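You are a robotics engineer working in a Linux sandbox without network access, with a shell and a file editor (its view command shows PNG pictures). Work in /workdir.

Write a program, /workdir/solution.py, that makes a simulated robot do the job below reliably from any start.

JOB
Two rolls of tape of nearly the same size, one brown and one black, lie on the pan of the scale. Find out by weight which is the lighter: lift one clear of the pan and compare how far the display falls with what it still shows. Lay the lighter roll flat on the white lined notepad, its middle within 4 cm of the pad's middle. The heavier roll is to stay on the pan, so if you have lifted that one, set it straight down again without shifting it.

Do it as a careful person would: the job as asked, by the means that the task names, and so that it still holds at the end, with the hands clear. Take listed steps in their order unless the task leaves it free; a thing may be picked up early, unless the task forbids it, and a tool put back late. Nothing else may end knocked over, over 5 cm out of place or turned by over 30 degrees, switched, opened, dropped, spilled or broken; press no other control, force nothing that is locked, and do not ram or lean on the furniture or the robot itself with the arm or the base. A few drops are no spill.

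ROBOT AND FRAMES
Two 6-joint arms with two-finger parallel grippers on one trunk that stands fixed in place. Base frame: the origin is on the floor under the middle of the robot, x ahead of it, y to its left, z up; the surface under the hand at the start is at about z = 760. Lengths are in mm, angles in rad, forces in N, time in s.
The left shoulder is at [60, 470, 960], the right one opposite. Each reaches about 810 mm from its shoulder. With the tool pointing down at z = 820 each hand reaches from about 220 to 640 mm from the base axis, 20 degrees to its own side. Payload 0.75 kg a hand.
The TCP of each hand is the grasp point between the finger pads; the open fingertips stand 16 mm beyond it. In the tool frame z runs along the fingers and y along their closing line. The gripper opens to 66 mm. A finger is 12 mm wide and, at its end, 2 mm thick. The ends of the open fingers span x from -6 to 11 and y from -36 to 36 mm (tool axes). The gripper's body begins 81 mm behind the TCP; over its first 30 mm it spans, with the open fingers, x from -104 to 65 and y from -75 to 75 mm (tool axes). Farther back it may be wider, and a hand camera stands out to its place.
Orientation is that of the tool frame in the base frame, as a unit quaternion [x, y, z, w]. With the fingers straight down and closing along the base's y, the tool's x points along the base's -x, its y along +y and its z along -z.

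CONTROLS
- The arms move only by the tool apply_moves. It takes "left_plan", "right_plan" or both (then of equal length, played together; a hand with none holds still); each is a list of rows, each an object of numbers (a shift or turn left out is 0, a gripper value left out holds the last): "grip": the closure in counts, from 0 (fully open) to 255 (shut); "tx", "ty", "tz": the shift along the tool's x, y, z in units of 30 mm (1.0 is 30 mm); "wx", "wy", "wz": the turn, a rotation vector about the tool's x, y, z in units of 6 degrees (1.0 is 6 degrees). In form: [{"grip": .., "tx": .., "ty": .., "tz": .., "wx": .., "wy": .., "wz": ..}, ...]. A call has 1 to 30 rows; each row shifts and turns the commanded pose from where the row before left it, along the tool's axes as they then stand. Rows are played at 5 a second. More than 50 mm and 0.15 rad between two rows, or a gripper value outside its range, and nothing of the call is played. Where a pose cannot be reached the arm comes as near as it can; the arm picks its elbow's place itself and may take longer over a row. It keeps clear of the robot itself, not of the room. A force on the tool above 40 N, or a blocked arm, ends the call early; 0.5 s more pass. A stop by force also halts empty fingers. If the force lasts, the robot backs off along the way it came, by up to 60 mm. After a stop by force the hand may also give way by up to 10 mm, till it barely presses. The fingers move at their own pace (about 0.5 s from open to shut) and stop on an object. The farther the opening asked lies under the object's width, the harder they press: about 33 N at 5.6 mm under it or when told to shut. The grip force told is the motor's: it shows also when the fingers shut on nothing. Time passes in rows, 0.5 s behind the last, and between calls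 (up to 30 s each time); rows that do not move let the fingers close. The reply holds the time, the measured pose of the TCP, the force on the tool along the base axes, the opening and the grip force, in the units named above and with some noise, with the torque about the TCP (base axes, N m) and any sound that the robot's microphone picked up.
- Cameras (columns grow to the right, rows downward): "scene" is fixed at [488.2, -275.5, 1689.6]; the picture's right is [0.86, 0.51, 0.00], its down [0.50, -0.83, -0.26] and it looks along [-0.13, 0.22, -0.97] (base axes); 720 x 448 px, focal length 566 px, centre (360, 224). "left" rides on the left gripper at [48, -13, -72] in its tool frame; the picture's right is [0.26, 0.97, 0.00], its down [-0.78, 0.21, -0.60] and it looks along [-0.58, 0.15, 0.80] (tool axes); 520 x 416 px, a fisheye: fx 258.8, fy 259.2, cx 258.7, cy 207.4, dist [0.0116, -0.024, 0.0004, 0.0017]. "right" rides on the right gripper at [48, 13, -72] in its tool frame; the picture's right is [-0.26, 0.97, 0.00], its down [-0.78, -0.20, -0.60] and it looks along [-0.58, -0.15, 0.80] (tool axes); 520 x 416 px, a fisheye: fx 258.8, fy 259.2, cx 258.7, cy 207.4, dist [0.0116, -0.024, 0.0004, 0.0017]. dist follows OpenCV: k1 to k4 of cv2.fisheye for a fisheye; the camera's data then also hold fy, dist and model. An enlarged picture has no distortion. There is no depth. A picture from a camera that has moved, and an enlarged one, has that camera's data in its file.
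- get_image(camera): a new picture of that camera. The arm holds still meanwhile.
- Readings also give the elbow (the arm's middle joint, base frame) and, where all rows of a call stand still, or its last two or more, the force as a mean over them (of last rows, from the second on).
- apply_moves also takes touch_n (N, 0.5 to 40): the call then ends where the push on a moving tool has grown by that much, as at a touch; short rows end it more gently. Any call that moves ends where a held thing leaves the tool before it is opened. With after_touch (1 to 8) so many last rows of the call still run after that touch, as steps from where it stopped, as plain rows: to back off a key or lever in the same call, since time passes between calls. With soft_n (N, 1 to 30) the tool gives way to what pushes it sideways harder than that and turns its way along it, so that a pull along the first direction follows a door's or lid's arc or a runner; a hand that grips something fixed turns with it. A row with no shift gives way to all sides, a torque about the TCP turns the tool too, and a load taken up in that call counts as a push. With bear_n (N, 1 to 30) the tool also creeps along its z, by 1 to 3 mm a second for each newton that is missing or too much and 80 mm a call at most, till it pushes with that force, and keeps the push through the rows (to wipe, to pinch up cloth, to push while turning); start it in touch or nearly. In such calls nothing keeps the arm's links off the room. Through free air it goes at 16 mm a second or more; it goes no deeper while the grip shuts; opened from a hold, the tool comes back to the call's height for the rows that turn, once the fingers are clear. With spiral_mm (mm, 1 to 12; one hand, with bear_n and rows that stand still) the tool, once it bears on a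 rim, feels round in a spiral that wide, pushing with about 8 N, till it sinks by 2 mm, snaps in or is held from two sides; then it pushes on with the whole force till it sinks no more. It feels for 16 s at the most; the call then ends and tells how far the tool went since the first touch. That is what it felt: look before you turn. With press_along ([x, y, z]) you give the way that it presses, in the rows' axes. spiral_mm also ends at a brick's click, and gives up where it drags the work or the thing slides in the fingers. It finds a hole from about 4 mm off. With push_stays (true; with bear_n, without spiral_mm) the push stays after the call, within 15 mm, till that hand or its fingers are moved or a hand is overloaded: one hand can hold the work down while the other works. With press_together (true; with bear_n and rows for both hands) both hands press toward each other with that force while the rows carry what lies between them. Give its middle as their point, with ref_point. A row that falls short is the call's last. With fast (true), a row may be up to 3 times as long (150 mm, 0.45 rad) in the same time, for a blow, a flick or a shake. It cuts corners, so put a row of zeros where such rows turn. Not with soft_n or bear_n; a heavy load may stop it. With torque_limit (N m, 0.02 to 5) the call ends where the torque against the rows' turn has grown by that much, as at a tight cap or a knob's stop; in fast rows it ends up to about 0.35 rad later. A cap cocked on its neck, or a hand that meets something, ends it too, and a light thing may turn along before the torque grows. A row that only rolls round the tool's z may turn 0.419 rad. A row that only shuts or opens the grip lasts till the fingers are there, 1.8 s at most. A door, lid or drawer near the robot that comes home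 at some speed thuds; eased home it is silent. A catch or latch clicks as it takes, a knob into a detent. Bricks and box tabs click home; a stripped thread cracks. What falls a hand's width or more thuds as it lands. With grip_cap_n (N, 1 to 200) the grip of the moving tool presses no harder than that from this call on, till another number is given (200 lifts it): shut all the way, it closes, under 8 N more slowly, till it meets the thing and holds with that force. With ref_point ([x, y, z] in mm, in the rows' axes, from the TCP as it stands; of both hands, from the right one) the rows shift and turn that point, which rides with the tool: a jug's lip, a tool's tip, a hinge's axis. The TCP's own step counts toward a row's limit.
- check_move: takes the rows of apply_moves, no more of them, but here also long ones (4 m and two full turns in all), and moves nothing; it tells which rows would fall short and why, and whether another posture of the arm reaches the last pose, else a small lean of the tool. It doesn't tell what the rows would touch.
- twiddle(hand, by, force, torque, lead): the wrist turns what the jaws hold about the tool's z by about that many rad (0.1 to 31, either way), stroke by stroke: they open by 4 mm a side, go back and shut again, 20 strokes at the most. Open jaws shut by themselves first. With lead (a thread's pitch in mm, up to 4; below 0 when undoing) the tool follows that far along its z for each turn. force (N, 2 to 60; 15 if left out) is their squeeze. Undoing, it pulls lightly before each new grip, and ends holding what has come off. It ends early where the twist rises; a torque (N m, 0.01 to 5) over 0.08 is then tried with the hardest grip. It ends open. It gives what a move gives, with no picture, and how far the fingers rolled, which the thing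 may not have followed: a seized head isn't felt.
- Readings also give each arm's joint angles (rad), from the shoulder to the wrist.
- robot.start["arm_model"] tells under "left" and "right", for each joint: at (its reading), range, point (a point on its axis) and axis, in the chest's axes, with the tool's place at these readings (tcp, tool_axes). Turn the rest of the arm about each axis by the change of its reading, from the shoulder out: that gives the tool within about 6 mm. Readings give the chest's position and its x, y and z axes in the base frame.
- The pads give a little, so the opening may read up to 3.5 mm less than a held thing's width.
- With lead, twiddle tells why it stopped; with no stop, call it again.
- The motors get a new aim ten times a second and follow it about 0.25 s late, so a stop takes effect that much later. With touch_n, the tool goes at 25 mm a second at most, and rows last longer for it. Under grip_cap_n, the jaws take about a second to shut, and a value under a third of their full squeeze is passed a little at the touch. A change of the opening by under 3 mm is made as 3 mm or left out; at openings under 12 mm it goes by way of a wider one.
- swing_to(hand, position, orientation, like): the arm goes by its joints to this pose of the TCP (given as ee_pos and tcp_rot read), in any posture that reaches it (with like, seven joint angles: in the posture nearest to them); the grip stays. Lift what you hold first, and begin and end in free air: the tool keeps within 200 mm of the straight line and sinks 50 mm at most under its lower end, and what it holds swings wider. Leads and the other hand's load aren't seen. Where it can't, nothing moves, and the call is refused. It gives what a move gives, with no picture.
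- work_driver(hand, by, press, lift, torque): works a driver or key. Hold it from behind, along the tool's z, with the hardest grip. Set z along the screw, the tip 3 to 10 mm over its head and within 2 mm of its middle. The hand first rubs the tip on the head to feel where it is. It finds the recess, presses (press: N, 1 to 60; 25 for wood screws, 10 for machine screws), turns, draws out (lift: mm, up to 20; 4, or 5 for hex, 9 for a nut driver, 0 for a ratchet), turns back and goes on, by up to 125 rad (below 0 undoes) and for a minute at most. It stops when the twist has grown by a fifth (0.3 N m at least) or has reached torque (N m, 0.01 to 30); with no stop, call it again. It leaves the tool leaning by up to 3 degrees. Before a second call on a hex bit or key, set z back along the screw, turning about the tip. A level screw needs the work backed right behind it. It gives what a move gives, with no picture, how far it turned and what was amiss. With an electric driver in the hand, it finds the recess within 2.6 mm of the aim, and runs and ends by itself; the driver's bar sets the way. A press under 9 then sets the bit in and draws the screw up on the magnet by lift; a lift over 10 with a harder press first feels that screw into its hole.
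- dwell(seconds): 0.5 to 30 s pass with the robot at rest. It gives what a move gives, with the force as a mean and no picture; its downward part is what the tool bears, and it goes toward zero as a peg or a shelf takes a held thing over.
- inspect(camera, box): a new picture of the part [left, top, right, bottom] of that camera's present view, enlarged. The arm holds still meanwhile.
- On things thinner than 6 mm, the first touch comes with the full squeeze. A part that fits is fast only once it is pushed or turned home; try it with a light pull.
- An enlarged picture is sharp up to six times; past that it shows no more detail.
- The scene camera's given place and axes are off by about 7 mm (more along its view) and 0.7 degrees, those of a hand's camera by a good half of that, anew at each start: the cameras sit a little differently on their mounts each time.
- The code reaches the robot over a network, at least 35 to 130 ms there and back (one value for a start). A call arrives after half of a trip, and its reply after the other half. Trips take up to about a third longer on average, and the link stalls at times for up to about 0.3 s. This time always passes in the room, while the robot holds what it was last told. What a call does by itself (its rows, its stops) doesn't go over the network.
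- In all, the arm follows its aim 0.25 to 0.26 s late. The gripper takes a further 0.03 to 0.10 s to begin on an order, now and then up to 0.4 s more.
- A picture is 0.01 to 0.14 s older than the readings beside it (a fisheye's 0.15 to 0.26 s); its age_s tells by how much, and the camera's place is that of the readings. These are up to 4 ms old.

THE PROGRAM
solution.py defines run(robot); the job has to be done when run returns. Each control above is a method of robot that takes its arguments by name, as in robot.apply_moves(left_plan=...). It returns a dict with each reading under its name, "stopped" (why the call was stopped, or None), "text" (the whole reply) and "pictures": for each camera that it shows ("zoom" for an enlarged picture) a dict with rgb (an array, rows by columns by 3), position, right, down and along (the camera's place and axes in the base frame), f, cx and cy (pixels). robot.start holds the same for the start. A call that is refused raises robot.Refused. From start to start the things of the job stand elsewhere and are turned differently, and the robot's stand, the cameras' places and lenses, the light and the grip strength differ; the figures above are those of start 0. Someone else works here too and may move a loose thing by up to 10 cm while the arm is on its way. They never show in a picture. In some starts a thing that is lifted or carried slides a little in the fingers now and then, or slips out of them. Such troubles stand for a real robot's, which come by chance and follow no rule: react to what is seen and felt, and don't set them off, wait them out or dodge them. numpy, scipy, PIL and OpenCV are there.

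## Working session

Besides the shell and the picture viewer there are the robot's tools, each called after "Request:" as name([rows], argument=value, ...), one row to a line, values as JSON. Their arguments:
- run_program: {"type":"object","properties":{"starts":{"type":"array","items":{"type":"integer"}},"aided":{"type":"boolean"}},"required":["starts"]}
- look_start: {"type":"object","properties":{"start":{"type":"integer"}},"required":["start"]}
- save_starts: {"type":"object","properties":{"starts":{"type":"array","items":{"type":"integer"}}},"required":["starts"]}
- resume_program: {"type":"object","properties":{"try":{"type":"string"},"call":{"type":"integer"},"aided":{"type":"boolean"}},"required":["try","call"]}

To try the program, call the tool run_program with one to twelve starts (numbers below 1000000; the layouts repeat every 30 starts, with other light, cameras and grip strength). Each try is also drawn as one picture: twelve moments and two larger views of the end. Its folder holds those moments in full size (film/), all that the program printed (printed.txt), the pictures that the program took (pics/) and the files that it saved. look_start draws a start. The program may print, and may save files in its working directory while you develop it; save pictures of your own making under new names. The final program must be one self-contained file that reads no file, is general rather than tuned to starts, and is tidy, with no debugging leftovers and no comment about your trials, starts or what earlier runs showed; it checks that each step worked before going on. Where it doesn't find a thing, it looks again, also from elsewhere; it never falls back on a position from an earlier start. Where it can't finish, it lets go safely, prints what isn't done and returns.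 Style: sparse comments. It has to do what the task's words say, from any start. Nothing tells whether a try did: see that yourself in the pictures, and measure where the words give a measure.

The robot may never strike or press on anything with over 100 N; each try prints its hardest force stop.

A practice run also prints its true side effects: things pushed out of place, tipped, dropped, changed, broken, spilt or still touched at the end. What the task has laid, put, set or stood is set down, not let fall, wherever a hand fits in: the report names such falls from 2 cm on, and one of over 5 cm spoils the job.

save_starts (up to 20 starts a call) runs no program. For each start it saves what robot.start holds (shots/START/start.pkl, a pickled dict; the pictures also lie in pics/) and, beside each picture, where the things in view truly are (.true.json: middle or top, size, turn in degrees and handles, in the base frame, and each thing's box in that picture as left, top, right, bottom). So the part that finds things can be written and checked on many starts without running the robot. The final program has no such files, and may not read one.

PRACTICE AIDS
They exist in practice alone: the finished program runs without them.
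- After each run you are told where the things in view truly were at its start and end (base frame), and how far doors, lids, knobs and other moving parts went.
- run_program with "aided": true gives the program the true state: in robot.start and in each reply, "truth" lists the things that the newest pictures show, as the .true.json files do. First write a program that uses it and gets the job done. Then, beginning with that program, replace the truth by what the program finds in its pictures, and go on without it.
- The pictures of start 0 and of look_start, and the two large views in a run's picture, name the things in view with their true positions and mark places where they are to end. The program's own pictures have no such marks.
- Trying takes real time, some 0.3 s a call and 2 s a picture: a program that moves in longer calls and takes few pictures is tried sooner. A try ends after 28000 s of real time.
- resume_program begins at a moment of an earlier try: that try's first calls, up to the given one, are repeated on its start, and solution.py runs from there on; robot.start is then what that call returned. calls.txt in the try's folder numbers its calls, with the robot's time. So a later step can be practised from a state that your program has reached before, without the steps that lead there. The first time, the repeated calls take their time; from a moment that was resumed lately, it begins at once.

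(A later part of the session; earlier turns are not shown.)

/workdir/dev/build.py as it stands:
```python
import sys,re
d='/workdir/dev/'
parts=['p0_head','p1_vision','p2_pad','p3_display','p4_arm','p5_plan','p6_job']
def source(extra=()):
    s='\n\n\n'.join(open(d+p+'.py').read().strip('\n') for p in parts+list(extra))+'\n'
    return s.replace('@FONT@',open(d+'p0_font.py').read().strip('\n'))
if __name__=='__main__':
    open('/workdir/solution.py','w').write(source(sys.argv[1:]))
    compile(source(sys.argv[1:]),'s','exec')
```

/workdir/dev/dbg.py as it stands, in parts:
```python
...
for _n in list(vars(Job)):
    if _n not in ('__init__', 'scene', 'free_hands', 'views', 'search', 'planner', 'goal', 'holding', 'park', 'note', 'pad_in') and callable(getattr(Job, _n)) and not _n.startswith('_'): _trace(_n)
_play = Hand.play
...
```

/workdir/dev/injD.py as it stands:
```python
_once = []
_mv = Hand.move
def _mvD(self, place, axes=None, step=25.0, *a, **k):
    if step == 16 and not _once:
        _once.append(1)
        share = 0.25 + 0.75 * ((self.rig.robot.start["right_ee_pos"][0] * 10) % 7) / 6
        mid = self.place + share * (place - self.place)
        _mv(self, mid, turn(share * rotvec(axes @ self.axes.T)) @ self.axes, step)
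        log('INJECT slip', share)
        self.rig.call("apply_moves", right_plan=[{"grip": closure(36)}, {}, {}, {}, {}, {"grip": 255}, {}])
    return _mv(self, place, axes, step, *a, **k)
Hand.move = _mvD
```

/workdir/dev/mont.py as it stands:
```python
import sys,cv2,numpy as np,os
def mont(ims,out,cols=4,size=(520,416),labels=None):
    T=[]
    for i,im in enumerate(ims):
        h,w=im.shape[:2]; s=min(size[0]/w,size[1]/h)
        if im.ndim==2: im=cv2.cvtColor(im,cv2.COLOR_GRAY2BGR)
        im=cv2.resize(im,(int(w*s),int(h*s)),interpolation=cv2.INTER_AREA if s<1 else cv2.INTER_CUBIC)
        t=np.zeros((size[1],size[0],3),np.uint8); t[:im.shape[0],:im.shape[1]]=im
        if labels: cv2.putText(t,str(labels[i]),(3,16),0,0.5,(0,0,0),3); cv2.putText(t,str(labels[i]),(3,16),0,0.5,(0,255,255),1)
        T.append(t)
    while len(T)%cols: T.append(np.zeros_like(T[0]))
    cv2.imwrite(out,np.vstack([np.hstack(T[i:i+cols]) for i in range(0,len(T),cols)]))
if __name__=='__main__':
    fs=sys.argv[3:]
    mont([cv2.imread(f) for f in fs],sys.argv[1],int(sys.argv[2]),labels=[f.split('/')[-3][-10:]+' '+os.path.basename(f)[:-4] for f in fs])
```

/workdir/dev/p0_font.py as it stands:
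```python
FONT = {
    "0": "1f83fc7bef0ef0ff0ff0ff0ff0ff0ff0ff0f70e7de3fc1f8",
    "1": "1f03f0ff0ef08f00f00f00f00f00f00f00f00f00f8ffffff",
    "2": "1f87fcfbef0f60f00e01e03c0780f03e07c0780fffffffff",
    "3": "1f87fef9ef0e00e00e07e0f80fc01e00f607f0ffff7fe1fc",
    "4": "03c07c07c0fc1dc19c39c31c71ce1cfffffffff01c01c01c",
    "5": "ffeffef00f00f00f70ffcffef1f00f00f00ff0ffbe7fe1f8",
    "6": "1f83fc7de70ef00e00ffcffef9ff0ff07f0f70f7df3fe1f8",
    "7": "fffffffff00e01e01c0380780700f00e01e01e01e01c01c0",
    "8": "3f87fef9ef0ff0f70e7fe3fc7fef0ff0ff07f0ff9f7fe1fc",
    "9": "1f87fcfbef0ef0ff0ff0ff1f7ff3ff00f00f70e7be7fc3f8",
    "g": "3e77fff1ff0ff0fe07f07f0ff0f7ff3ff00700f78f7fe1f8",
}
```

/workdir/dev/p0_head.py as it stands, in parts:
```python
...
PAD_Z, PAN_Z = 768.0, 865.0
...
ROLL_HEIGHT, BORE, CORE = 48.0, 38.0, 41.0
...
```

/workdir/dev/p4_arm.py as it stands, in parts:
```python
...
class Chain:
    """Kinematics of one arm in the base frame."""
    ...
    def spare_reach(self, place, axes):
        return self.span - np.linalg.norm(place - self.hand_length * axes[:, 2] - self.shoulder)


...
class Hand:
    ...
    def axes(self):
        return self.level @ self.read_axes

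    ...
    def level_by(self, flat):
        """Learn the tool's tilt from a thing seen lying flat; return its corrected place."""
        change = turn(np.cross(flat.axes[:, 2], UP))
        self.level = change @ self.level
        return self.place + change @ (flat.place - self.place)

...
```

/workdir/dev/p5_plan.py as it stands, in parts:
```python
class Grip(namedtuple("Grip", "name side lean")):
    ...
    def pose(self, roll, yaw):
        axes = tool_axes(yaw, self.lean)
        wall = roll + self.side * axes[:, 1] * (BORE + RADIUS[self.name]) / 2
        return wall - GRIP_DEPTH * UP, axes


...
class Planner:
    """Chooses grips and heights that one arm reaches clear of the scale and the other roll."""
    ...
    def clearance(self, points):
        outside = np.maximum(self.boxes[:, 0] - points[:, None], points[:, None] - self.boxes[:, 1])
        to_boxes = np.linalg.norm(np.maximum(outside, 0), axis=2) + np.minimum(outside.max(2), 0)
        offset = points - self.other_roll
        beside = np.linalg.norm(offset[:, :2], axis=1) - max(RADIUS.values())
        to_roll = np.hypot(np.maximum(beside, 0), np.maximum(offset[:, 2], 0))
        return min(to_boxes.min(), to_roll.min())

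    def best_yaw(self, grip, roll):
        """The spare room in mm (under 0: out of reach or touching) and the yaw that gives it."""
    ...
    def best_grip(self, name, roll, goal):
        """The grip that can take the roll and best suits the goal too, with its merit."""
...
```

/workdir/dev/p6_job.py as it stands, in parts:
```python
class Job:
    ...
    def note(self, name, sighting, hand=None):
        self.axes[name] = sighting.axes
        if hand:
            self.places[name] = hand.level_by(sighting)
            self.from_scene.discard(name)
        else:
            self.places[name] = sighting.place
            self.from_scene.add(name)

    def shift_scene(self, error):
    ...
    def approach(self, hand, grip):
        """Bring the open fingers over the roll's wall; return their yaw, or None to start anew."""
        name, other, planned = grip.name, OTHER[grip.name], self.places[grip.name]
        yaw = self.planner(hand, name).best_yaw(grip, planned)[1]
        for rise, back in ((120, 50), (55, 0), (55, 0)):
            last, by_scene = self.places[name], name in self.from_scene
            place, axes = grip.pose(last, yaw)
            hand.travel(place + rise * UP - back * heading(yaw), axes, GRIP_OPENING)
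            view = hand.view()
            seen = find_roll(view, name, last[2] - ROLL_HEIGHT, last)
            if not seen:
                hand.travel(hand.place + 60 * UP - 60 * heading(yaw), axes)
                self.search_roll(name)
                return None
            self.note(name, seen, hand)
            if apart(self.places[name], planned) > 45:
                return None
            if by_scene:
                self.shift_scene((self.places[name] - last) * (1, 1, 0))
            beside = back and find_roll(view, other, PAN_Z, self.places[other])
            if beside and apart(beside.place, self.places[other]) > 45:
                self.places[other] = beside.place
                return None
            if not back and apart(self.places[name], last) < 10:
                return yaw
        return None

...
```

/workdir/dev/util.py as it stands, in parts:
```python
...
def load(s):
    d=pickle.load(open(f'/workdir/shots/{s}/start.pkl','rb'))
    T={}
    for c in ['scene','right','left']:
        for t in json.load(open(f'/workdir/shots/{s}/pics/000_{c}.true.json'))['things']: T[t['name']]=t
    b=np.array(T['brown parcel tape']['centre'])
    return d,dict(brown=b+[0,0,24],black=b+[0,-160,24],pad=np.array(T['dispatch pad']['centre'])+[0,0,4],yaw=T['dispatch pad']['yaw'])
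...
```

Request:
run_program(starts=[4,5,6,7,8,9], aided=true)

```text
start 4: the program ran to its end; ended at 99 s after 70 calls; force stops 0; side effects: none; picture: runs/021_start4/film.png
truly, at the start (base frame, mm): brown parcel tape middle [490.0, -222.0, 889.0], turned -90.0 degrees; dispatch pad middle [371.0, -18.0, 764.0], turned 144.0 degrees; duct tape middle [490.0, -382.0, 889.0], turned -90.0 degrees; parcel scale tare button middle [346.0, -362.0, 824.0], slid to -0.0 (shut 0.0, open 2.0); shipping label middle [505.0, 65.0, 761.0], its own corners [[464.0, 2.0, 761.0], [540.0, -2.0, 761.0], [546.0, 128.0, 761.0], [470.0, 132.0, 761.0]], 100% lying open; amber parcel tape middle [318.0, 279.0, 782.0], turned -90.0 degrees; parcel scale middle [490.0, -302.0, 970.0], turned -90.0 degrees; mat grip pack middle [461.0, 296.0, 776.0], turned -93.0 degrees; black divider board middle [472.0, 347.0, 835.0], turned -112.0 degrees; black grip box middle [497.0, 317.0, 797.0], turned -93.0 degrees; yellow parcel tape middle [336.0, 384.0, 784.0], turned -90.0 degrees
truly, at the end (base frame, mm): brown parcel tape middle [366.0, -10.0, 792.0], turned -73.0 degrees; dispatch pad middle [372.0, -17.0, 764.0], turned 144.0 degrees; parcel scale tare button middle [346.0, -362.0, 824.0], slid to -0.0 (shut 0.0, open 2.0); duct tape middle [490.0, -382.0, 889.0], turned -90.0 degrees; yellow parcel tape middle [336.0, 384.0, 784.0], turned -90.0 degrees; black divider board middle [472.0, 347.0, 835.0], turned -112.0 degrees; amber parcel tape middle [318.0, 279.0, 782.0], turned -90.0 degrees; mat grip pack middle [471.0, 340.0, 776.0], turned -93.0 degrees; parcel scale middle [490.0, -302.0, 970.0], turned -90.0 degrees; mat grip pack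 middle [461.0, 296.0, 776.0], turned -93.0 degrees; black grip box middle [497.0, 317.0, 797.0], turned -93.0 degrees; mat grip pack middle [469.0, 295.0, 768.0], turned -93.0 degrees; grey doormat middle [569.0, 756.0, 775.0], its own corners [[184.0, 1051.0, 730.0], [180.0, 533.0, 731.0], [963.0, 476.0, 778.0], [979.0, 961.0, 778.0]], 100% lying open
truly, parts that move: parcel scale tare button slides from 0 (shut) to 2 (open) mm: -0 at the start, -0 to -0 on the way, -0 at the end; top drawer unit drawer slides from 0 (shut) to 455 (open) mm: 0 at the start, 0 to 0 on the way, 0 at the end
The brown roll weighs 200 g and the black roll 240 g.
The brown roll lies 10 mm from the notepad's middle.
The black roll lies on the pan.

start 5: the program ran to its end; ended at 94 s after 56 calls; force stops 0; side effects: spare tape tipped; spare tape was dropped, not set down; picture: runs/021_start5/film.png
truly, at the start (base frame, mm): brown parcel tape middle [490.0, -215.0, 889.0], turned -90.0 degrees; dispatch pad middle [340.0, -15.0, 764.0], turned 140.0 degrees; parcel scale tare button middle [346.0, -355.0, 824.0], slid to -0.0 (shut 0.0, open 2.0); duct tape middle [490.0, -375.0, 889.0], turned -90.0 degrees; amber parcel tape middle [318.0, 279.0, 782.0], turned -90.0 degrees; shipping label middle [505.0, 65.0, 761.0], its own corners [[464.0, 2.0, 761.0], [540.0, -2.0, 761.0], [546.0, 128.0, 761.0], [470.0, 132.0, 761.0]], 100% lying open; parcel scale middle [490.0, -295.0, 970.0], turned -90.0 degrees; mat grip pack middle [463.0, 251.0, 776.0], turned -93.0 degrees; mat grip pack middle [459.0, 251.0, 768.0], turned -93.0 degrees; mat grip pack middle [461.0, 296.0, 776.0], turned -93.0 degrees; black divider board middle [472.0, 347.0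, 835.0], turned -111.0 degrees; mat grip pack middle [469.0, 295.0, 768.0], turned -93.0 degrees; yellow parcel tape middle [336.0, 384.0, 784.0], turned -90.0 degrees; black grip box middle [497.0, 317.0, 797.0], turned -93.0 degrees
truly, at the end (base frame, mm): brown parcel tape middle [391.0, -113.0, 816.0], turned 13.0 degrees; dispatch pad middle [340.0, -15.0, 764.0], turned 140.0 degrees; parcel scale tare button middle [346.0, -355.0, 824.0], slid to -0.0 (shut 0.0, open 2.0); yellow parcel tape middle [336.0, 384.0, 784.0], turned -90.0 degrees; duct tape middle [490.0, -375.0, 889.0], turned -90.0 degrees; white ballpoint pen middle [382.0, 441.0, 766.0], turned -93.0 degrees; black divider board middle [472.0, 347.0, 835.0], turned -111.0 degrees; amber parcel tape middle [318.0, 279.0, 782.0], turned -90.0 degrees; mat grip pack middle [471.0, 340.0, 776.0], turned -93.0 degrees; mat grip pack middle [467.0, 340.0, 768.0], turned -93.0 degrees; parcel scale middle [490.0, -295.0, 970.0], turned -90.0 degrees; mat grip pack middle [461.0, 296.0, 776.0], turned -93.0 degrees; black grip box middle [497.0, 317.0, 797.0], turned -93.0 degrees; mat grip pack middle [469.0, 295.0, 768.0], turned -93.0 degrees
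truly, parts that move: parcel scale tare button slides from 0 (shut) to 2 (open) mm: -0 at the start, -0 to -0 on the way, -0 at the end
The brown roll weighs 200 g and the black roll 240 g.
Not done: the brown roll was not found lying flat.

start 6: the program ran to its end; ended at 98 s after 69 calls; force stops 0; side effects: none; picture: runs/021_start6/film.png
truly, at the start (base frame, mm): brown parcel tape middle [540.0, -186.0, 889.0], turned -90.0 degrees; dispatch pad middle [352.0, -9.0, 764.0], turned 177.0 degrees; amber parcel tape middle [368.0, 279.0, 782.0], turned -90.0 degrees; parcel scale tare button middle [396.0, -326.0, 824.0], slid to -0.0 (shut 0.0, open 2.0); duct tape middle [540.0, -346.0, 889.0], turned -90.0 degrees; mat grip pack middle [513.0, 251.0, 776.0], turned -93.0 degrees; shipping label middle [555.0, 65.0, 761.0], its own corners [[514.0, 2.0, 761.0], [590.0, -2.0, 761.0], [596.0, 128.0, 761.0], [520.0, 132.0, 761.0]], 100% lying open; parcel scale middle [540.0, -266.0, 970.0], turned -90.0 degrees; black divider board middle [522.0, 347.0, 835.0], turned -111.0 degrees; yellow parcel tape middle [386.0, 384.0, 784.0], turned -90.0 degrees; mat grip pack middle [511.0, 296.0, 776.0], turned -93.0 degrees; mat grip pack middle [519.0, 295.0, 768.0], turned -93.0 degrees
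truly, at the end (base frame, mm): brown parcel tape middle [347.0, 1.0, 792.0], turned -91.0 degrees; dispatch pad middle [352.0, -9.0, 764.0], turned 177.0 degrees; yellow parcel tape middle [386.0, 384.0, 784.0], turned -90.0 degrees; parcel scale tare button middle [396.0, -326.0, 824.0], slid to -0.0 (shut 0.0, open 2.0); duct tape middle [540.0, -346.0, 889.0], turned -90.0 degrees; black divider board middle [522.0, 347.0, 835.0], turned -111.0 degrees; amber parcel tape middle [368.0, 279.0, 782.0], turned -90.0 degrees; mat grip pack middle [521.0, 340.0, 776.0], turned -93.0 degrees
truly, parts that move: parcel scale tare button slides from 0 (shut) to 2 (open) mm: -0 at the start, -0 to -0 on the way, -0 at the end; top drawer unit drawer slides from 0 (shut) to 455 (open) mm: 0 at the start, 0 to 0 on the way, 0 at the end
The brown roll weighs 200 g and the black roll 240 g.
The brown roll lies 9 mm from the notepad's middle.
The black roll lies on the pan.

start 7: the program ran to its end; ended at 112 s after 88 calls; force stops 2, the hardest at 40 N; side effects: spare tape was dropped, not set down; picture: runs/021_start7/film.png
truly, at the start (base frame, mm): brown parcel tape middle [590.0, -167.0, 889.0], turned -90.0 degrees; dispatch pad middle [429.0, 20.0, 764.0], turned 19.0 degrees; parcel scale tare button middle [446.0, -307.0, 824.0], slid to -0.0 (shut 0.0, open 2.0); duct tape middle [590.0, -327.0, 889.0], turned -90.0 degrees; parcel scale middle [590.0, -247.0, 970.0], turned -90.0 degrees; amber parcel tape middle [418.0, 329.0, 782.0], turned -90.0 degrees
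truly, at the end (base frame, mm): brown parcel tape middle [484.0, -41.0, 790.0], turned -79.0 degrees; dispatch pad middle [429.0, 20.0, 764.0], turned 19.0 degrees; parcel scale tare button middle [446.0, -307.0, 824.0], slid to -0.0 (shut 0.0, open 2.0); duct tape middle [590.0, -327.0, 889.0], turned -90.0 degrees
truly, parts that move: parcel scale tare button slides from 0 (shut) to 2 (open) mm: -0 at the start, -0 to -0 on the way, -0 at the end; top drawer unit drawer slides from 0 (shut) to 455 (open) mm: 0 at the start, 0 to 0 on the way, 0 at the end
The brown roll weighs 200 g and the black roll 240 g.
Not done: the brown roll is not in the middle of the notepad.

start 8: the program ran to its end; ended at 116 s after 79 calls; force stops 0; side effects: none; picture: runs/021_start8/film.png
truly, at the start (base frame, mm): brown parcel tape middle [440.0, -220.0, 889.0], turned -90.0 degrees; dispatch pad middle [319.0, -26.0, 764.0], turned -42.0 degrees; duct tape middle [440.0, -380.0, 889.0], turned -90.0 degrees; parcel scale tare button middle [296.0, -360.0, 824.0], slid to -0.0 (shut 0.0, open 2.0); parcel scale middle [440.0, -300.0, 970.0], turned -90.0 degrees; shipping label middle [505.0, 115.0, 761.0], its own corners [[464.0, 52.0, 761.0], [540.0, 48.0, 761.0], [546.0, 178.0, 761.0], [470.0, 182.0, 761.0]], 100% lying open; amber parcel tape middle [318.0, 329.0, 782.0], turned -90.0 degrees; mat grip pack middle [461.0, 346.0, 776.0], turned -93.0 degrees
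truly, at the end (base frame, mm): brown parcel tape middle [322.0, -28.0, 792.0], turned 13.0 degrees; dispatch pad middle [317.0, -29.0, 764.0], turned -41.0 degrees; duct tape middle [440.0, -380.0, 889.0], turned -90.0 degrees; yellow parcel tape middle [336.0, 434.0, 784.0], turned -90.0 degrees; parcel scale tare button middle [296.0, -360.0, 824.0], slid to -0.0 (shut 0.0, open 2.0); black divider board middle [472.0, 397.0, 835.0], turned -111.0 degrees; amber parcel tape middle [318.0, 329.0, 782.0], turned -90.0 degrees; mat grip pack middle [471.0, 390.0, 776.0], turned -93.0 degrees; parcel scale middle [440.0, -300.0, 970.0], turned -90.0 degrees; mat grip pack middle [461.0, 346.0, 776.0], turned -93.0 degrees; black grip box middle [497.0, 367.0, 797.0], turned -93.0 degrees; mat grip pack middle [469.0, 345.0, 768.0], turned -93.0 degrees; mat grip pack middle [463.0, 301.0, 776.0], turned -93.0 degrees
truly, parts that move: parcel scale tare button slides from 0 (shut) to 2 (open) mm: -0 at the start, -0 to -0 on the way, -0 at the end; top drawer unit drawer slides from 0 (shut) to 455 (open) mm: 0 at the start, 0 to 0 on the way, 0 at the end
The brown roll weighs 200 g and the black roll 240 g.
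The brown roll lies 1 mm from the notepad's middle.
The black roll lies on the pan.

start 9: the program ran to its end; ended at 119 s after 86 calls; force stops 0; side effects: spare tape was dropped, not set down; picture: runs/021_start9/film.png
truly, at the start (base frame, mm): brown parcel tape middle [490.0, -218.0, 889.0], turned -90.0 degrees; dispatch pad middle [347.0, -34.0, 764.0], turned 106.0 degrees; amber parcel tape middle [318.0, 279.0, 782.0], turned -90.0 degrees; parcel scale tare button middle [346.0, -358.0, 824.0], slid to -0.0 (shut 0.0, open 2.0); shipping label middle [505.0, 65.0, 761.0], its own corners [[464.0, 2.0, 761.0], [540.0, -2.0, 761.0], [546.0, 128.0, 761.0], [470.0, 132.0, 761.0]], 100% lying open; duct tape middle [490.0, -378.0, 889.0], turned -90.0 degrees; mat grip pack middle [463.0, 251.0, 776.0], turned -93.0 degrees; parcel scale middle [490.0, -298.0, 970.0], turned -90.0 degrees; mat grip pack middle [459.0, 251.0, 768.0], turned -93.0 degrees; mat grip pack middle [461.0, 296.0, 776.0], turned -93.0 degrees; black divider board middle [472.0, 347.0, 835.0], turned -112.0 degrees; mat grip pack middle [469.0, 295.0, 768.0], turned -93.0 degrees; yellow parcel tape middle [336.0, 384.0, 784.0], turned -90.0 degrees; black grip box middle [497.0, 317.0, 797.0], turned -93.0 degrees
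truly, at the end (base frame, mm): brown parcel tape middle [383.0, -89.0, 791.0], turned -83.0 degrees; dispatch pad middle [347.0, -34.0, 764.0], turned 106.0 degrees; parcel scale tare button middle [346.0, -358.0, 824.0], slid to -0.0 (shut 0.0, open 2.0); duct tape middle [490.0, -378.0, 889.0], turned -90.0 degrees; yellow parcel tape middle [336.0, 384.0, 784.0], turned -90.0 degrees; black divider board middle [472.0, 347.0, 835.0], turned -112.0 degrees; parcel scale middle [490.0, -298.0, 970.0], turned -90.0 degrees; amber parcel tape middle [318.0, 279.0, 782.0], turned -90.0 degrees; mat grip pack middle [471.0, 340.0, 776.0], turned -93.0 degrees; mat grip pack middle [467.0, 340.0, 768.0], turned -93.0 degrees; black grip box middle [497.0, 317.0, 797.0], turned -93.0 degrees; mat grip pack middle [461.0, 296.0, 776.0], turned -93.0 degrees
truly, parts that move: parcel scale tare button slides from 0 (shut) to 2 (open) mm: -0 at the start, -0 to -0 on the way, -0 at the end
The brown roll weighs 200 g and the black roll 240 g.
Not done: the brown roll is not in the middle of the notepad.
```

```bash
cd /workdir; for s in 7 9; do echo == $s; sed -n '/INJECT/,$p' runs/021_start$s/log.txt | grep -v 'step gap' | sed 's/duc\[[^]]*\][0-9]*//; s/dis\[[^]]*\][0-9]*//' | cut -c1-190 | head -52; done; grep -h INJECT runs/021_*/log.txt
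```

```text
== 7
INJECT slip 0.75
  t37.2 r to [395.   51.1 939.3] err [ 0.9 -0.1  0.9] [-0.2 -0.2  0.3] F [-15.9, -25.0, -5.9] w 0.0 22.9 bro[479, -40, 790]7  
set_down [] bro[479, -40, 790]7  
let_go [] bro[479, -40, 790]7  
  t38.4 r to [395.9  51.  980.2] err [-0.4  0.7 -3.8]  F [-14.8, -23.8, -8.5] w 0.0 23.3 bro[479, -40, 790]7  
set_down -> False
carry -> False
  t39.5 r to [ 389.5   42.3 1000. ] err [-0.1 -0.5 -2.4]  F [19.0, 28.4, 5.3] w 0.0 22.9 bro[479, -40, 790]7  
  t44.5 r to [ 280.  -560.  1069.9] err [-2.6  2.6  0.4] [ 0.6 -0.7  0.1] F [-8.3, 4.5, -9.8] w 0.0 22.9 bro[479, -40, 790]7  
search_roll ['brown'] bro[479, -40, 790]7  
  find_roll fixed brown None
  find_roll fixed brown (array([483.8, -38.5, 813.3]), 0.76, array([0., 0.]))
search_pad [] bro[479, -40, 790]7  
  find_pad fixed  (array([431.8,  23.3, 773. ]), np.float64(1.1), array([-0.,  0.]))
pick ['brown'] bro[479, -40, 790]7  
approach [] bro[479, -40, 790]7  
  t50.6 l to [ 487.2   29.5 1000. ] err [-11.  -12.8  -2.1] [-0.1  0.6 -0.8] F [-18.7, 19.0, -8.0] w 49.9 0.1 bro[479, -40, 790]7  
  t52.0 l to [487.2  29.5 917.3] err [-3.8 -2.  -0.9] [ 0.2  0.4 -0.6] F [4.0, -4.1, 6.6] w 49.9 0.0 bro[479, -40, 790]7  
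  find_roll hand brown (array([486.5, -36.9, 794.4]), 0.89, array([6.4, 6.6]))
shift_scene [array([ 16.3, -11.6,  -0. ])] bro[479, -40, 790]7  
  find_roll hand black None
  t53.9 l to [535.6 -20.5 842.5] err [-7.9  6.3 39.7] [-4.2 -3.4  0.4] F [16.4, -17.8, 0.5] w 49.9 0.1 bro[479, -40, 790]7  
  find_roll hand brown (array([494.4, -50.1, 804.7]), 0.71, array([ 0.2, -0. ]))
approach -> -0.8759569161406058
  !! stopped in row 2 (left hand): the force on the tool changed by as much as was asked; the commanded pose now lies on the row's line, as far along as the tool got []
  t55.7 l to [529.8 -20.8 788.8] err [-3.  9. 81.] [-3.2 -2.5  0.9] F [11.1, -11.8, -0.3] w 49.9 0.0 bro[479, -40, 790]7  
  !! stopped in row 2 (left hand): the force on the tool changed by as much as was asked; the commanded pose now lies on the row's line, as far along as the tool got []
  t56.7 l to [529.8 -20.8 788.8] err [-2.6  8.5 84.2] [-3.4 -2.6  0.8] F [-10.0, 9.6, -1.4] w 49.9 0.0 bro[479, -40, 790]7  
  t58.1 l to [527.2 -12.3 933. ] err [-4.9  5.2 -8. ]  F [16.4, -17.0, -0.3] w 49.9 0.1 bro[479, -40, 790]7  
pick -> False
pick ['brown'] bro[479, -40, 790]7  
approach [] bro[479, -40, 790]7  
  t60.1 l to [497.7  17.6 908.8] err [-0.6  1.5  8.7] [-1.1 -0.9  0.3] F [14.8, -15.9, -0.5] w 49.9 0.1 bro[479, -40, 790]7  
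  find_roll hand brown (array([518.5, -75.6, 830.2]), 0.41, array([3.4, 1.3]))
  find_roll hand black None
  t62.0 l to [ 497.1   19.1 1000. ] err [1.1 1.6 1.7]  F [-22.4, 21.7, -9.9] w 49.9 0.0 bro[479, -40, 790]7  
  t63.2 l to [ 500.2    7.4 1000. ] err [-7.   5.7  0.5] [-1.  -0.7  0.1] F [-15.8, 16.4, -5.5] w 49.9 0.0 bro[479, -40, 790]7  
  t65.2 l to [555.8 -51.  875.5] err [-29.2  29.9  40.9] [-3.9 -4.1  0.1] F [-3.7, 3.7, 1.7] w 49.9 0.0 bro[479, -40, 790]7  
  find_roll hand brown (array([507.6, -66.1, 832.1]), 0.79, array([-6.7, -4.7]))
  !! stopped in row 4 (left hand): the force on the tool passed its limit at 40 N (the readings are from after the stop); the commanded pose is now the measured one []
  t67.1 l to [535.9 -26.5 868.3] err [-13.4  10.9 -73.4] [ 4.6  4.3 -0.2] F [18.4, -17.2, -0.4] w 49.9 0.1 bro[479, -40, 790]7  
  find_roll hand brown None
  !! stopped in row 3 (left hand): the force on the tool passed its limit at 40 N (the readings are from after the stop); the commanded pose is now the measured one []
  t68.3 l to [484.1  30.5 854.9] err [ 35.5 -42.9 -52.1] [ 4.2  4.  -0.2] F [-25.6, 26.9, 1.7] w 49.9 0.0 bro[479, -40, 790]7  
search_roll ['brown'] bro[479, -40, 790]7  
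  find_roll fixed brown None
  find_roll fixed brown (array([499.9, -50. , 813. ]), 0.53, array([0., 0.]))
pick -> False
pick ['brown'] bro[479, -40, 790]7  
approach [] bro[479, -40, 790]7  
  t71.2 l to [502.8  18.  917. ] err [-0.7 -2.6 -3.4] [-0.3  0.3 -0.2] F [20.4, -21.9, 0.2] w 49.9 0.1 bro[479, -40, 790]7  
  find_roll hand brown (array([489.7, -43.6, 818.3]), 0.89, array([2.7, 3.1]))
== 9
INJECT slip 0.75
  !! None ['heard: thud']
  t39.1 r to [309.4   6.3 940.6] err [-0.8  1.4  0.6] [ 0.4 -0.1 -0.3] F [-6.8, -17.2, -3.4] w 0.0 22.1 bro[383, -89, 791]7  
set_down [] bro[383, -89, 791]7  
let_go [] bro[383, -89, 791]7  
  t40.4 r to [308.6   7.7 981.2] err [-0.4  1.   0.1]  F [-0.1, 0.6, -8.8] w 0.0 21.7 bro[383, -89, 791]7  
set_down -> False
carry -> False
  t45.2 r to [ 279.7 -560.  1069.9] err [-0.9  0.2 -3.3] [ 0.9 -0.2  0.1] F [-7.2, 4.1, -8.8] w 0.0 21.7 bro[383, -89, 791]7  
search_roll ['brown'] bro[383, -89, 791]7  
  find_roll fixed brown None
  find_roll fixed brown (array([379.2, -83.3, 814.6]), 0.83, array([0., 0.]))
search_pad [] bro[383, -89, 791]7  
  find_pad fixed  (array([343.7, -25. , 775.9]), np.float64(1.1), array([0. , 0.1]))
pick ['brown'] bro[383, -89, 791]7  
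approach [] bro[383, -89, 791]7  
  t51.8 l to [ 394.2  -17.  1000. ] err [-16.8 -14.6   5.5] [-0.7  0.1 -1.1] F [-13.7, 20.1, -6.6] w 50.0 0.1 bro[383, -89, 791]7  
  t53.3 l to [394.2 -17.  918.6] err [-1.9 -0.4 -0. ] [ 0.1  0.3 -0.4] F [1.3, -3.1, 5.8] w 50.0 0.1 bro[383, -89, 791]7  
  find_roll hand brown (array([384.4, -87.2, 820. ]), 0.91, array([4.2, 7.6]))
shift_scene [array([ 18. , -10.9,   0. ])] bro[383, -89, 791]7  
  find_roll hand black None
  t55.3 l to [437.2 -71.2 864.1] err [-5.4  3.3 26.8] [-2.1 -1.4  0.4] F [-6.4, 7.8, 1.6] w 50.0 0.1 bro[383, -89, 791]7  
  find_roll hand brown (array([393.5, -94.4, 823.1]), 0.82, array([-0.1, -0.3]))
approach -> -1.0473923337915678
  !! stopped in row 2 (left hand): the force on the tool changed by as much as was asked; the commanded pose now lies on the row's line, as far along as the tool got []
  t57.2 l to [433.1 -71.2 807.3] err [-1.7  3.9 63.2] [-1.3 -0.4  0.8] F [-7.6, 11.3, -3.6] w 50.0 0.0 bro[383, -89, 791]7  
  !! stopped in row 2 (left hand): the force on the tool changed by as much as was asked; the commanded pose now lies on the row's line, as far along as the tool got []
  t58.5 l to [433.1 -71.2 807.3] err [-0.9  2.2 72.2] [-2.  -0.7  0.7] F [-8.7, 11.6, 0.4] w 50.0 0.0 bro[383, -89, 791]7  
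  t60.0 l to [432.2 -69.  939.5] err [ -6.6  11.6 -14.8]  F [9.6, -13.7, -3.8] w 50.0 0.1 bro[383, -89, 791]7  
pick -> False
pick ['brown'] bro[383, -89, 791]7  
approach [] bro[383, -89, 791]7  
  t62.1 l to [395.7 -26.3 927.3] err [-6.6  4.2  1.2] [ 0.2  0.1 -0. ] F [16.1, -23.3, 0.7] w 50.0 0.1 bro[383, -89, 791]7  
  find_roll hand brown (array([391.8, -93.9, 824.9]), 0.9, array([0.5, 0.4]))
  find_roll hand black None
  t63.9 l to [427.6 -64.7 864.5] err [-4.7  2.9 -3.9] [0.3 0.6 0. ] F [-14.9, 21.3, -1.4] w 50.0 0.0 bro[383, -89, 791]7  
  find_roll hand brown (array([392.5, -92. , 822.4]), 0.84, array([-0.6, -0.2]))
approach -> -0.862788970826855
  !! stopped in row 2 (left hand): the force on the tool changed by as much as was asked; the commanded pose now lies on the row's line, as far along as the tool got []
  t65.7 l to [427.4 -61.6 806.2] err [-4.9  0.3 44.6] [1.5 1.3 0.2] F [1.3, -2.4, -2.3] w 50.0 0.0 bro[383, -89, 791]7  
  !! stopped in row 2 (left hand): the force on the tool changed by as much as was asked; the commanded pose now lies on the row's line, as far along as the tool got []
  t66.9 l to [427.4 -61.6 806.2] err [-5.1  0.5 38.2] [1.7 1.5 0.2] F [3.1, -4.1, -3.5] w 50.0 0.1 bro[383, -89, 791]7  
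  t68.6 l to [422.3 -61.1 904.4] err [-4.2  5.5 -8.5]  F [0.9, -2.0, -5.9] w 50.0 0.0 bro[383, -89, 791]7  
pick -> False
pick ['brown'] bro[383, -89, 791]7  
approach [] bro[383, -89, 791]7  
  t70.9 l to [394.8 -23.6 926.2] err [-5.7  7.5  1.7] [-0.4  0.1  0.5] F [16.6, -23.4, 1.6] w 50.0 0.0 bro[383, -89, 791]7  
  find_roll hand brown (array([393.1, -94.9, 825.2]), 0.89, array([0.4, 0.7]))
  find_roll hand black None
  t72.7 l to [429.5 -65.5 864.8] err [-2.3  0.9 18. ] [-1.5 -1.  -0.3] F [-14.8, 19.3, -1.7] w 50.0 0.0 bro[383, -89, 791]7  
  find_roll hand brown (array([393.1, -93.3, 819.5]), 0.81, array([-0. , -0.4]))
approach -> -0.8617864965921427
INJECT slip 0.25
INJECT slip 0.375
INJECT slip 0.875
INJECT slip 0.75
INJECT slip 0.5
INJECT slip 0.75
```

View /workdir/runs/021_start5/film.png

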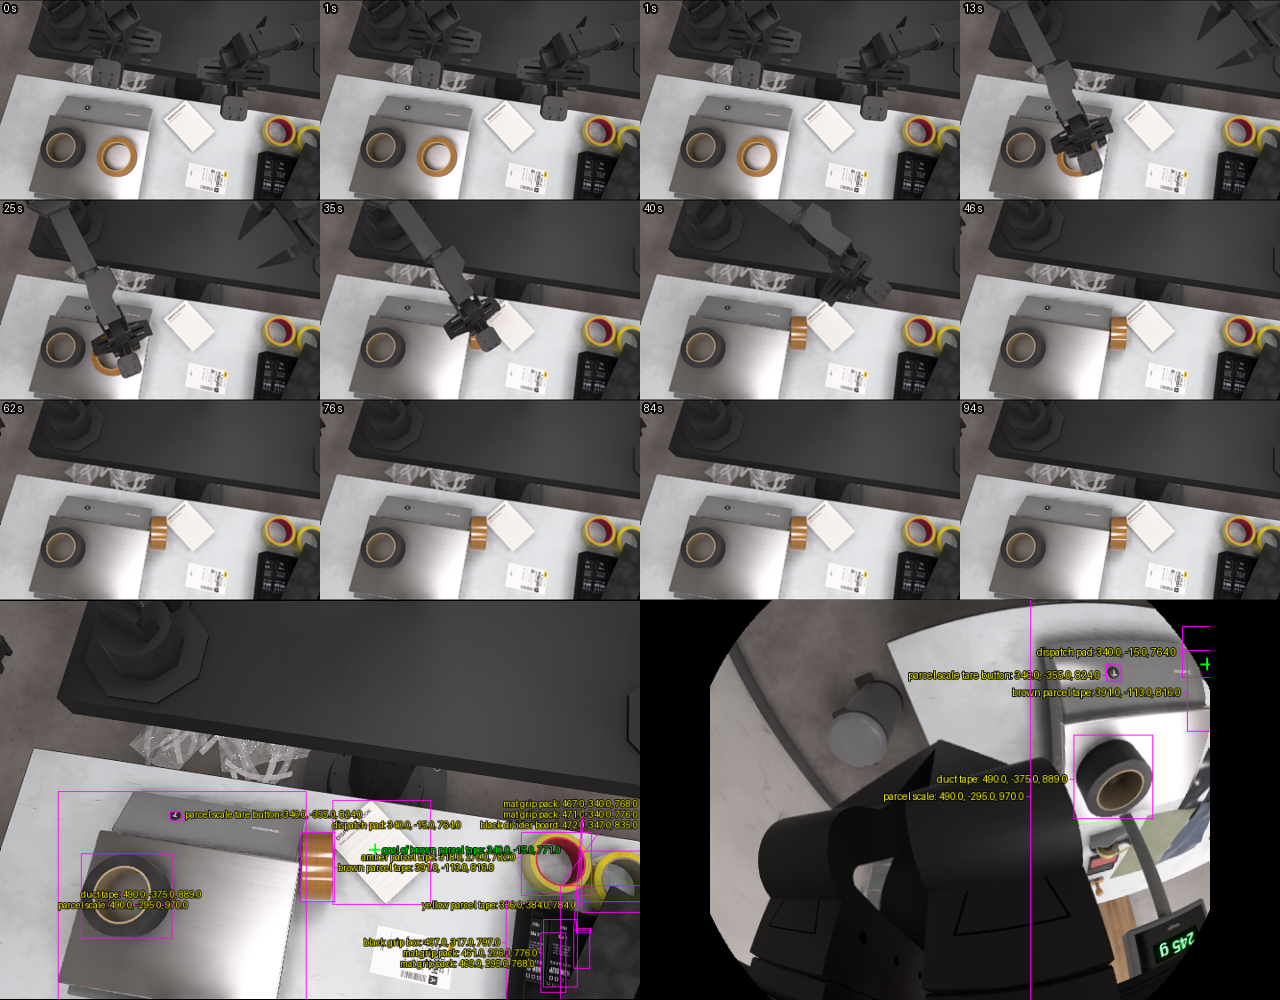

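```bash
cd /workdir; cat dev/util.py | head -40; ls shots | tr '\n' ' '; for s in 4 6 8; do sed -n '/INJECT/,$p' runs/021_start$s/log.txt | grep -E 'INJECT|^pick|^carry ->| [lr] to ' | sed 's/duc\[[^]]*\][0-9]*//; s/dis\[[^]]*\][0-9]*//' | cut -c1-150 | sed -n '1,2p;5,12p'; done
```

```text
import pickle,json,numpy as np,cv2,sys,glob
sys.path.insert(0,'/workdir/dev')
from mont import mont
def load(s):
    d=pickle.load(open(f'/workdir/shots/{s}/start.pkl','rb'))
    T={}
    for c in ['scene','right','left']:
        for t in json.load(open(f'/workdir/shots/{s}/pics/000_{c}.true.json'))['things']: T[t['name']]=t
    b=np.array(T['brown parcel tape']['centre'])
    return d,dict(brown=b+[0,0,24],black=b+[0,-160,24],pad=np.array(T['dispatch pad']['centre'])+[0,0,4],yaw=T['dispatch pad']['yaw'])
def loadpic(f):
    p=json.load(open(f[:-4]+'.json')); p={k:(np.array(v) if isinstance(v,list) else v) for k,v in p.items()}
    p['rgb']=cv2.imread(f)[...,::-1].copy(); return p
0 1 10 11 12 13 14 15 16 17 18 19 2 20 21 22 23 24 25 26 27 28 29 3 30 31 32 33 34 35 36 37 38 39 4 5 6 7 8 9 INJECT slip 0.25
  t48.7 r to [339.5  10.6 934.1] err [0.5 0.  1. ] [ 0.2 -0.2  0. ] F [-9.5, -16.6, -2.3] w 0.0 25.9 bro[455, -171, 889]0  
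  t50.8 r to [ 339.4   11.2 1000. ] err [-0.4 -0.3  0.4]  F [0.7, -1.3, -9.0] w 0.0 25.4 bro[455, -171, 889]0  
  t55.6 r to [ 280. -560. 1070.] err [0.7 3.2 0.1] [ 0.9 -0.8  1.1] F [-6.9, 2.5, -9.6] w 0.0 26.2 bro[455, -171, 889]0  
pick ['brown'] bro[455, -171, 889]0  
  t61.1 r to [ 392.6 -162.9 1014. ] err [2.5 0.2 0.7] [-0.4 -0.7 -0. ] F [-10.0, -9.2, -4.7] w 50.6 0.1 bro[455, -171, 889]0  
  t62.8 r to [ 431.2 -131.3  942. ] err [0.8 0.7 2.1] [ 0.1 -0.3 -0.1] F [-10.7, -9.4, -1.4] w 50.6 0.0 bro[455, -171, 889]0  
  t66.4 r to [ 433.5 -138.5  882. ] err [ 0.4  0.  -1.4] [-0.4 -0.  -0.1] F [2.0, 3.1, 6.4] w 50.6 0.0 bro[455, -171, 889]0  
  t69.1 r to [ 434.4 -138.8  910.3] err [-0.3  0.  -0.9] [-0.2  0.3 -0.2] F [-0.7, -1.9, -12.3] w 18.4 32.7 bro[452, -173, 918]5  
pick -> True
INJECT slip 0.875
  t45.8 r to [ 310.    17.6 1000.8] err [-0.7  0.9  4.9] [ 0.7 -0.3 -0.3] F [-7.3, -16.9, -6.3] w 0.0 24.5 bro[381, -41, 792]0  
  t51.9 r to [ 280.  -560.  1069.8] err [0.6 3.5 0.7] [ 1.  -0.5  0.5] F [-5.9, 4.1, -7.9] w 0.0 25.6 bro[381, -41, 792]0  
pick ['brown'] bro[381, -41, 792]0  
  t58.2 l to [ 391.7   26.9 1000. ] err [-9.1 -4.8 -1. ] [-0.1  0.4 -0.6] F [-11.5, 15.4, -6.4] w 50.0 0.0 bro[381, -41, 792]0  
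  t59.6 l to [391.7  26.9 914.4] err [-2.7 -1.6 -1.7] [-0.   0.4 -0.4] F [0.8, -3.2, 5.3] w 50.0 0.2 bro[381, -41, 792]0  
  t61.4 l to [420.8  -8.2 856. ] err [-0.6 -1.8  0.4] [-0.2 -0.3 -0. ] F [-11.8, 15.0, 1.7] w 50.0 0.0 bro[381, -41, 792]0  
  t64.8 l to [420.5 -10.  802.1] err [ 0.1  1.5 -3.1] [-0.   0.2  0.1] F [-0.2, -0.1, 5.7] w 50.0 0.2 bro[381, -41, 792]0  
  t67.7 l to [420.8  -8.4 828.5] err [ 0.4  0.8 -7.7] [0.8 0.6 0.3] F [-0.3, 0.0, -11.6] w 17.4 31.9 bro[378, -30, 815]2  
pick -> True
INJECT slip 0.5
  t73.5 r to [313.4  17.5 997.3] err [-0.4 -0.   1.6] [-0.2 -0.8  0.2] F [-8.0, -21.7, -5.5] w 0.0 15.5 bro[381, 96, 784]0  
  t79.5 r to [ 279.9 -559.9 1070.1] err [1.6 1.7 1.1] [ 1.4 -1.   1. ] F [-8.1, 3.7, -9.6] w 0.0 15.2 bro[381, 96, 784]0  
pick ['brown'] bro[381, 96, 784]0  
  t84.6 l to [ 398.6  166.7 1000. ] err [-9.4 -9.3  6.2] [-1.  -0.1 -0.7] F [-9.5, 7.4, -1.5] w 50.1 0.1 bro[381, 96, 784]0  
  t86.1 l to [398.6 166.7 909.1] err [-4.8 -2.7 -3. ] [-0.1  0.5 -0.6] F [0.8, -1.5, 6.1] w 50.1 0.1 bro[381, 96, 784]0  
  t87.7 l to [418.4 126.2 845.5] err [-2.8 -4.4  0.4] [-0.2  0.2 -0.2] F [-8.7, 8.7, 3.5] w 50.1 0.1 bro[381, 96, 784]0  
  t91.0 l to [421.5 122.4 790. ] err [-5.  -1.5 -1.8] [ 0.4  0.4 -0.3] F [-1.4, 0.7, 5.6] w 50.1 0.1 bro[381, 96, 784]0  
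  t93.8 l to [418.7 120.7 818.5] err [ 1.   0.8 -1.8] [0.5 0.2 0.1] F [3.3, -2.1, -10.9] w 16.8 22.2 bro[381, 89, 788]2  
pick -> True
```

```bash
cd /workdir; cat > dev/t15.py <<'EOF'
import sys,pickle,numpy as np
sys.path.insert(0,'/workdir/dev'); import build
exec(build.source())
st=pickle.load(open('/workdir/shots/7/start.pkl','rb'))
ch={s:Chain(st,s) for s in('left','right')}
print(ch['left'].span,ch['left'].hand_length,ch['left'].shoulder, np.round(ch['left'].limits,2).tolist())
for roll,scale,pad in [((479,-40,812),(590,-247,0),(429,20,816)),((383,-89,812),(490,-298,0),(347,-34,816))]:
    roll,scale,pad=map(lambda v:np.array(v,float),(roll,scale,pad))
    for s in ch:
        P=Planner(ch[s],scale,scale+(0,-80,913))
        m,g=P.best_grip('brown',roll,pad)
        sp,yaw=P.best_yaw(g,roll); pl,ax=g.pose(roll,yaw)
        print(s,round(m,1),g.side,round(np.degrees(g.lean)),'take',round(sp,1),round(np.degrees(yaw)),'reach',round(ch[s].spare_reach(pl,ax)),'room',round(P.clearance(pl+P.HAND@ax.T)),'put',round(P.best_yaw(g,pad)[0],1))
EOF
python3 dev/t15.py
```

```text
605.807196651177 199.71745041432914 [ 60.  470.  959.9] [[-3.05, 3.05], [-1.82, 1.22], [0.03, 3.11], [-3.05, 3.05], [-1.83, 2.2], [-3.05, 3.05]]
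left 41.8 1 28 take 33.0 -51 reach 38 room 43 put 33.0
right 23.4 1 18 take 14.6 16 reach 31 room 18 put 33.0
left 42.9 1 23 take 33.0 -60 reach 36 room 37 put 33.0
right 23.6 1 23 take 13.7 0 reach 113 room 23 put 33.0
```

```bash
cd /workdir; python3 - <<'EOF'
import re
p='dev/p6_job.py'; s=open(p).read()
s=s.replace('''        self.axes[name] = sighting.axes
        if hand:
            self.places[name] = hand.level_by(sighting)
            self.from_scene.discard(name)
        else:
            self.places[name] = sighting.place
            self.from_scene.add(name)
''','''        self.places[name], self.axes[name] = sighting.place, sighting.axes
        self.from_scene.add(name)
        if hand:
            self.from_scene.remove(name)
            if name == "pad" or self.on_pan(name):
                self.places[name] = hand.level_by(sighting)

    def on_pan(self, name):
        return self.places[name][2] > PAN_Z + ROLL_HEIGHT / 2
''')
s=s.replace('''            if by_scene:
                self.shift_scene''','''            if by_scene and self.on_pan(name):
                self.shift_scene''')
open(p,'w').write(s)
p='dev/dbg.py'; s=open(p).read()
s=s.replace("'note', 'pad_in')","'note', 'pad_in', 'on_pan')")
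open(p,'w').write(s)
p='dev/injD.py'; s=open(p).read()
s=s.replace("share = 0.25 + 0.75 * ((self.rig.robot.start[\"right_ee_pos\"][0] * 10) % 7) / 6","share = 0.3 + 0.55 * ((self.rig.robot.start[\"right_ee_pos\"][0] * 10) % 7) / 6")
open(p,'w').write(s)
EOF
python3 dev/build.py dbg injD
```

```text
(no output)
```

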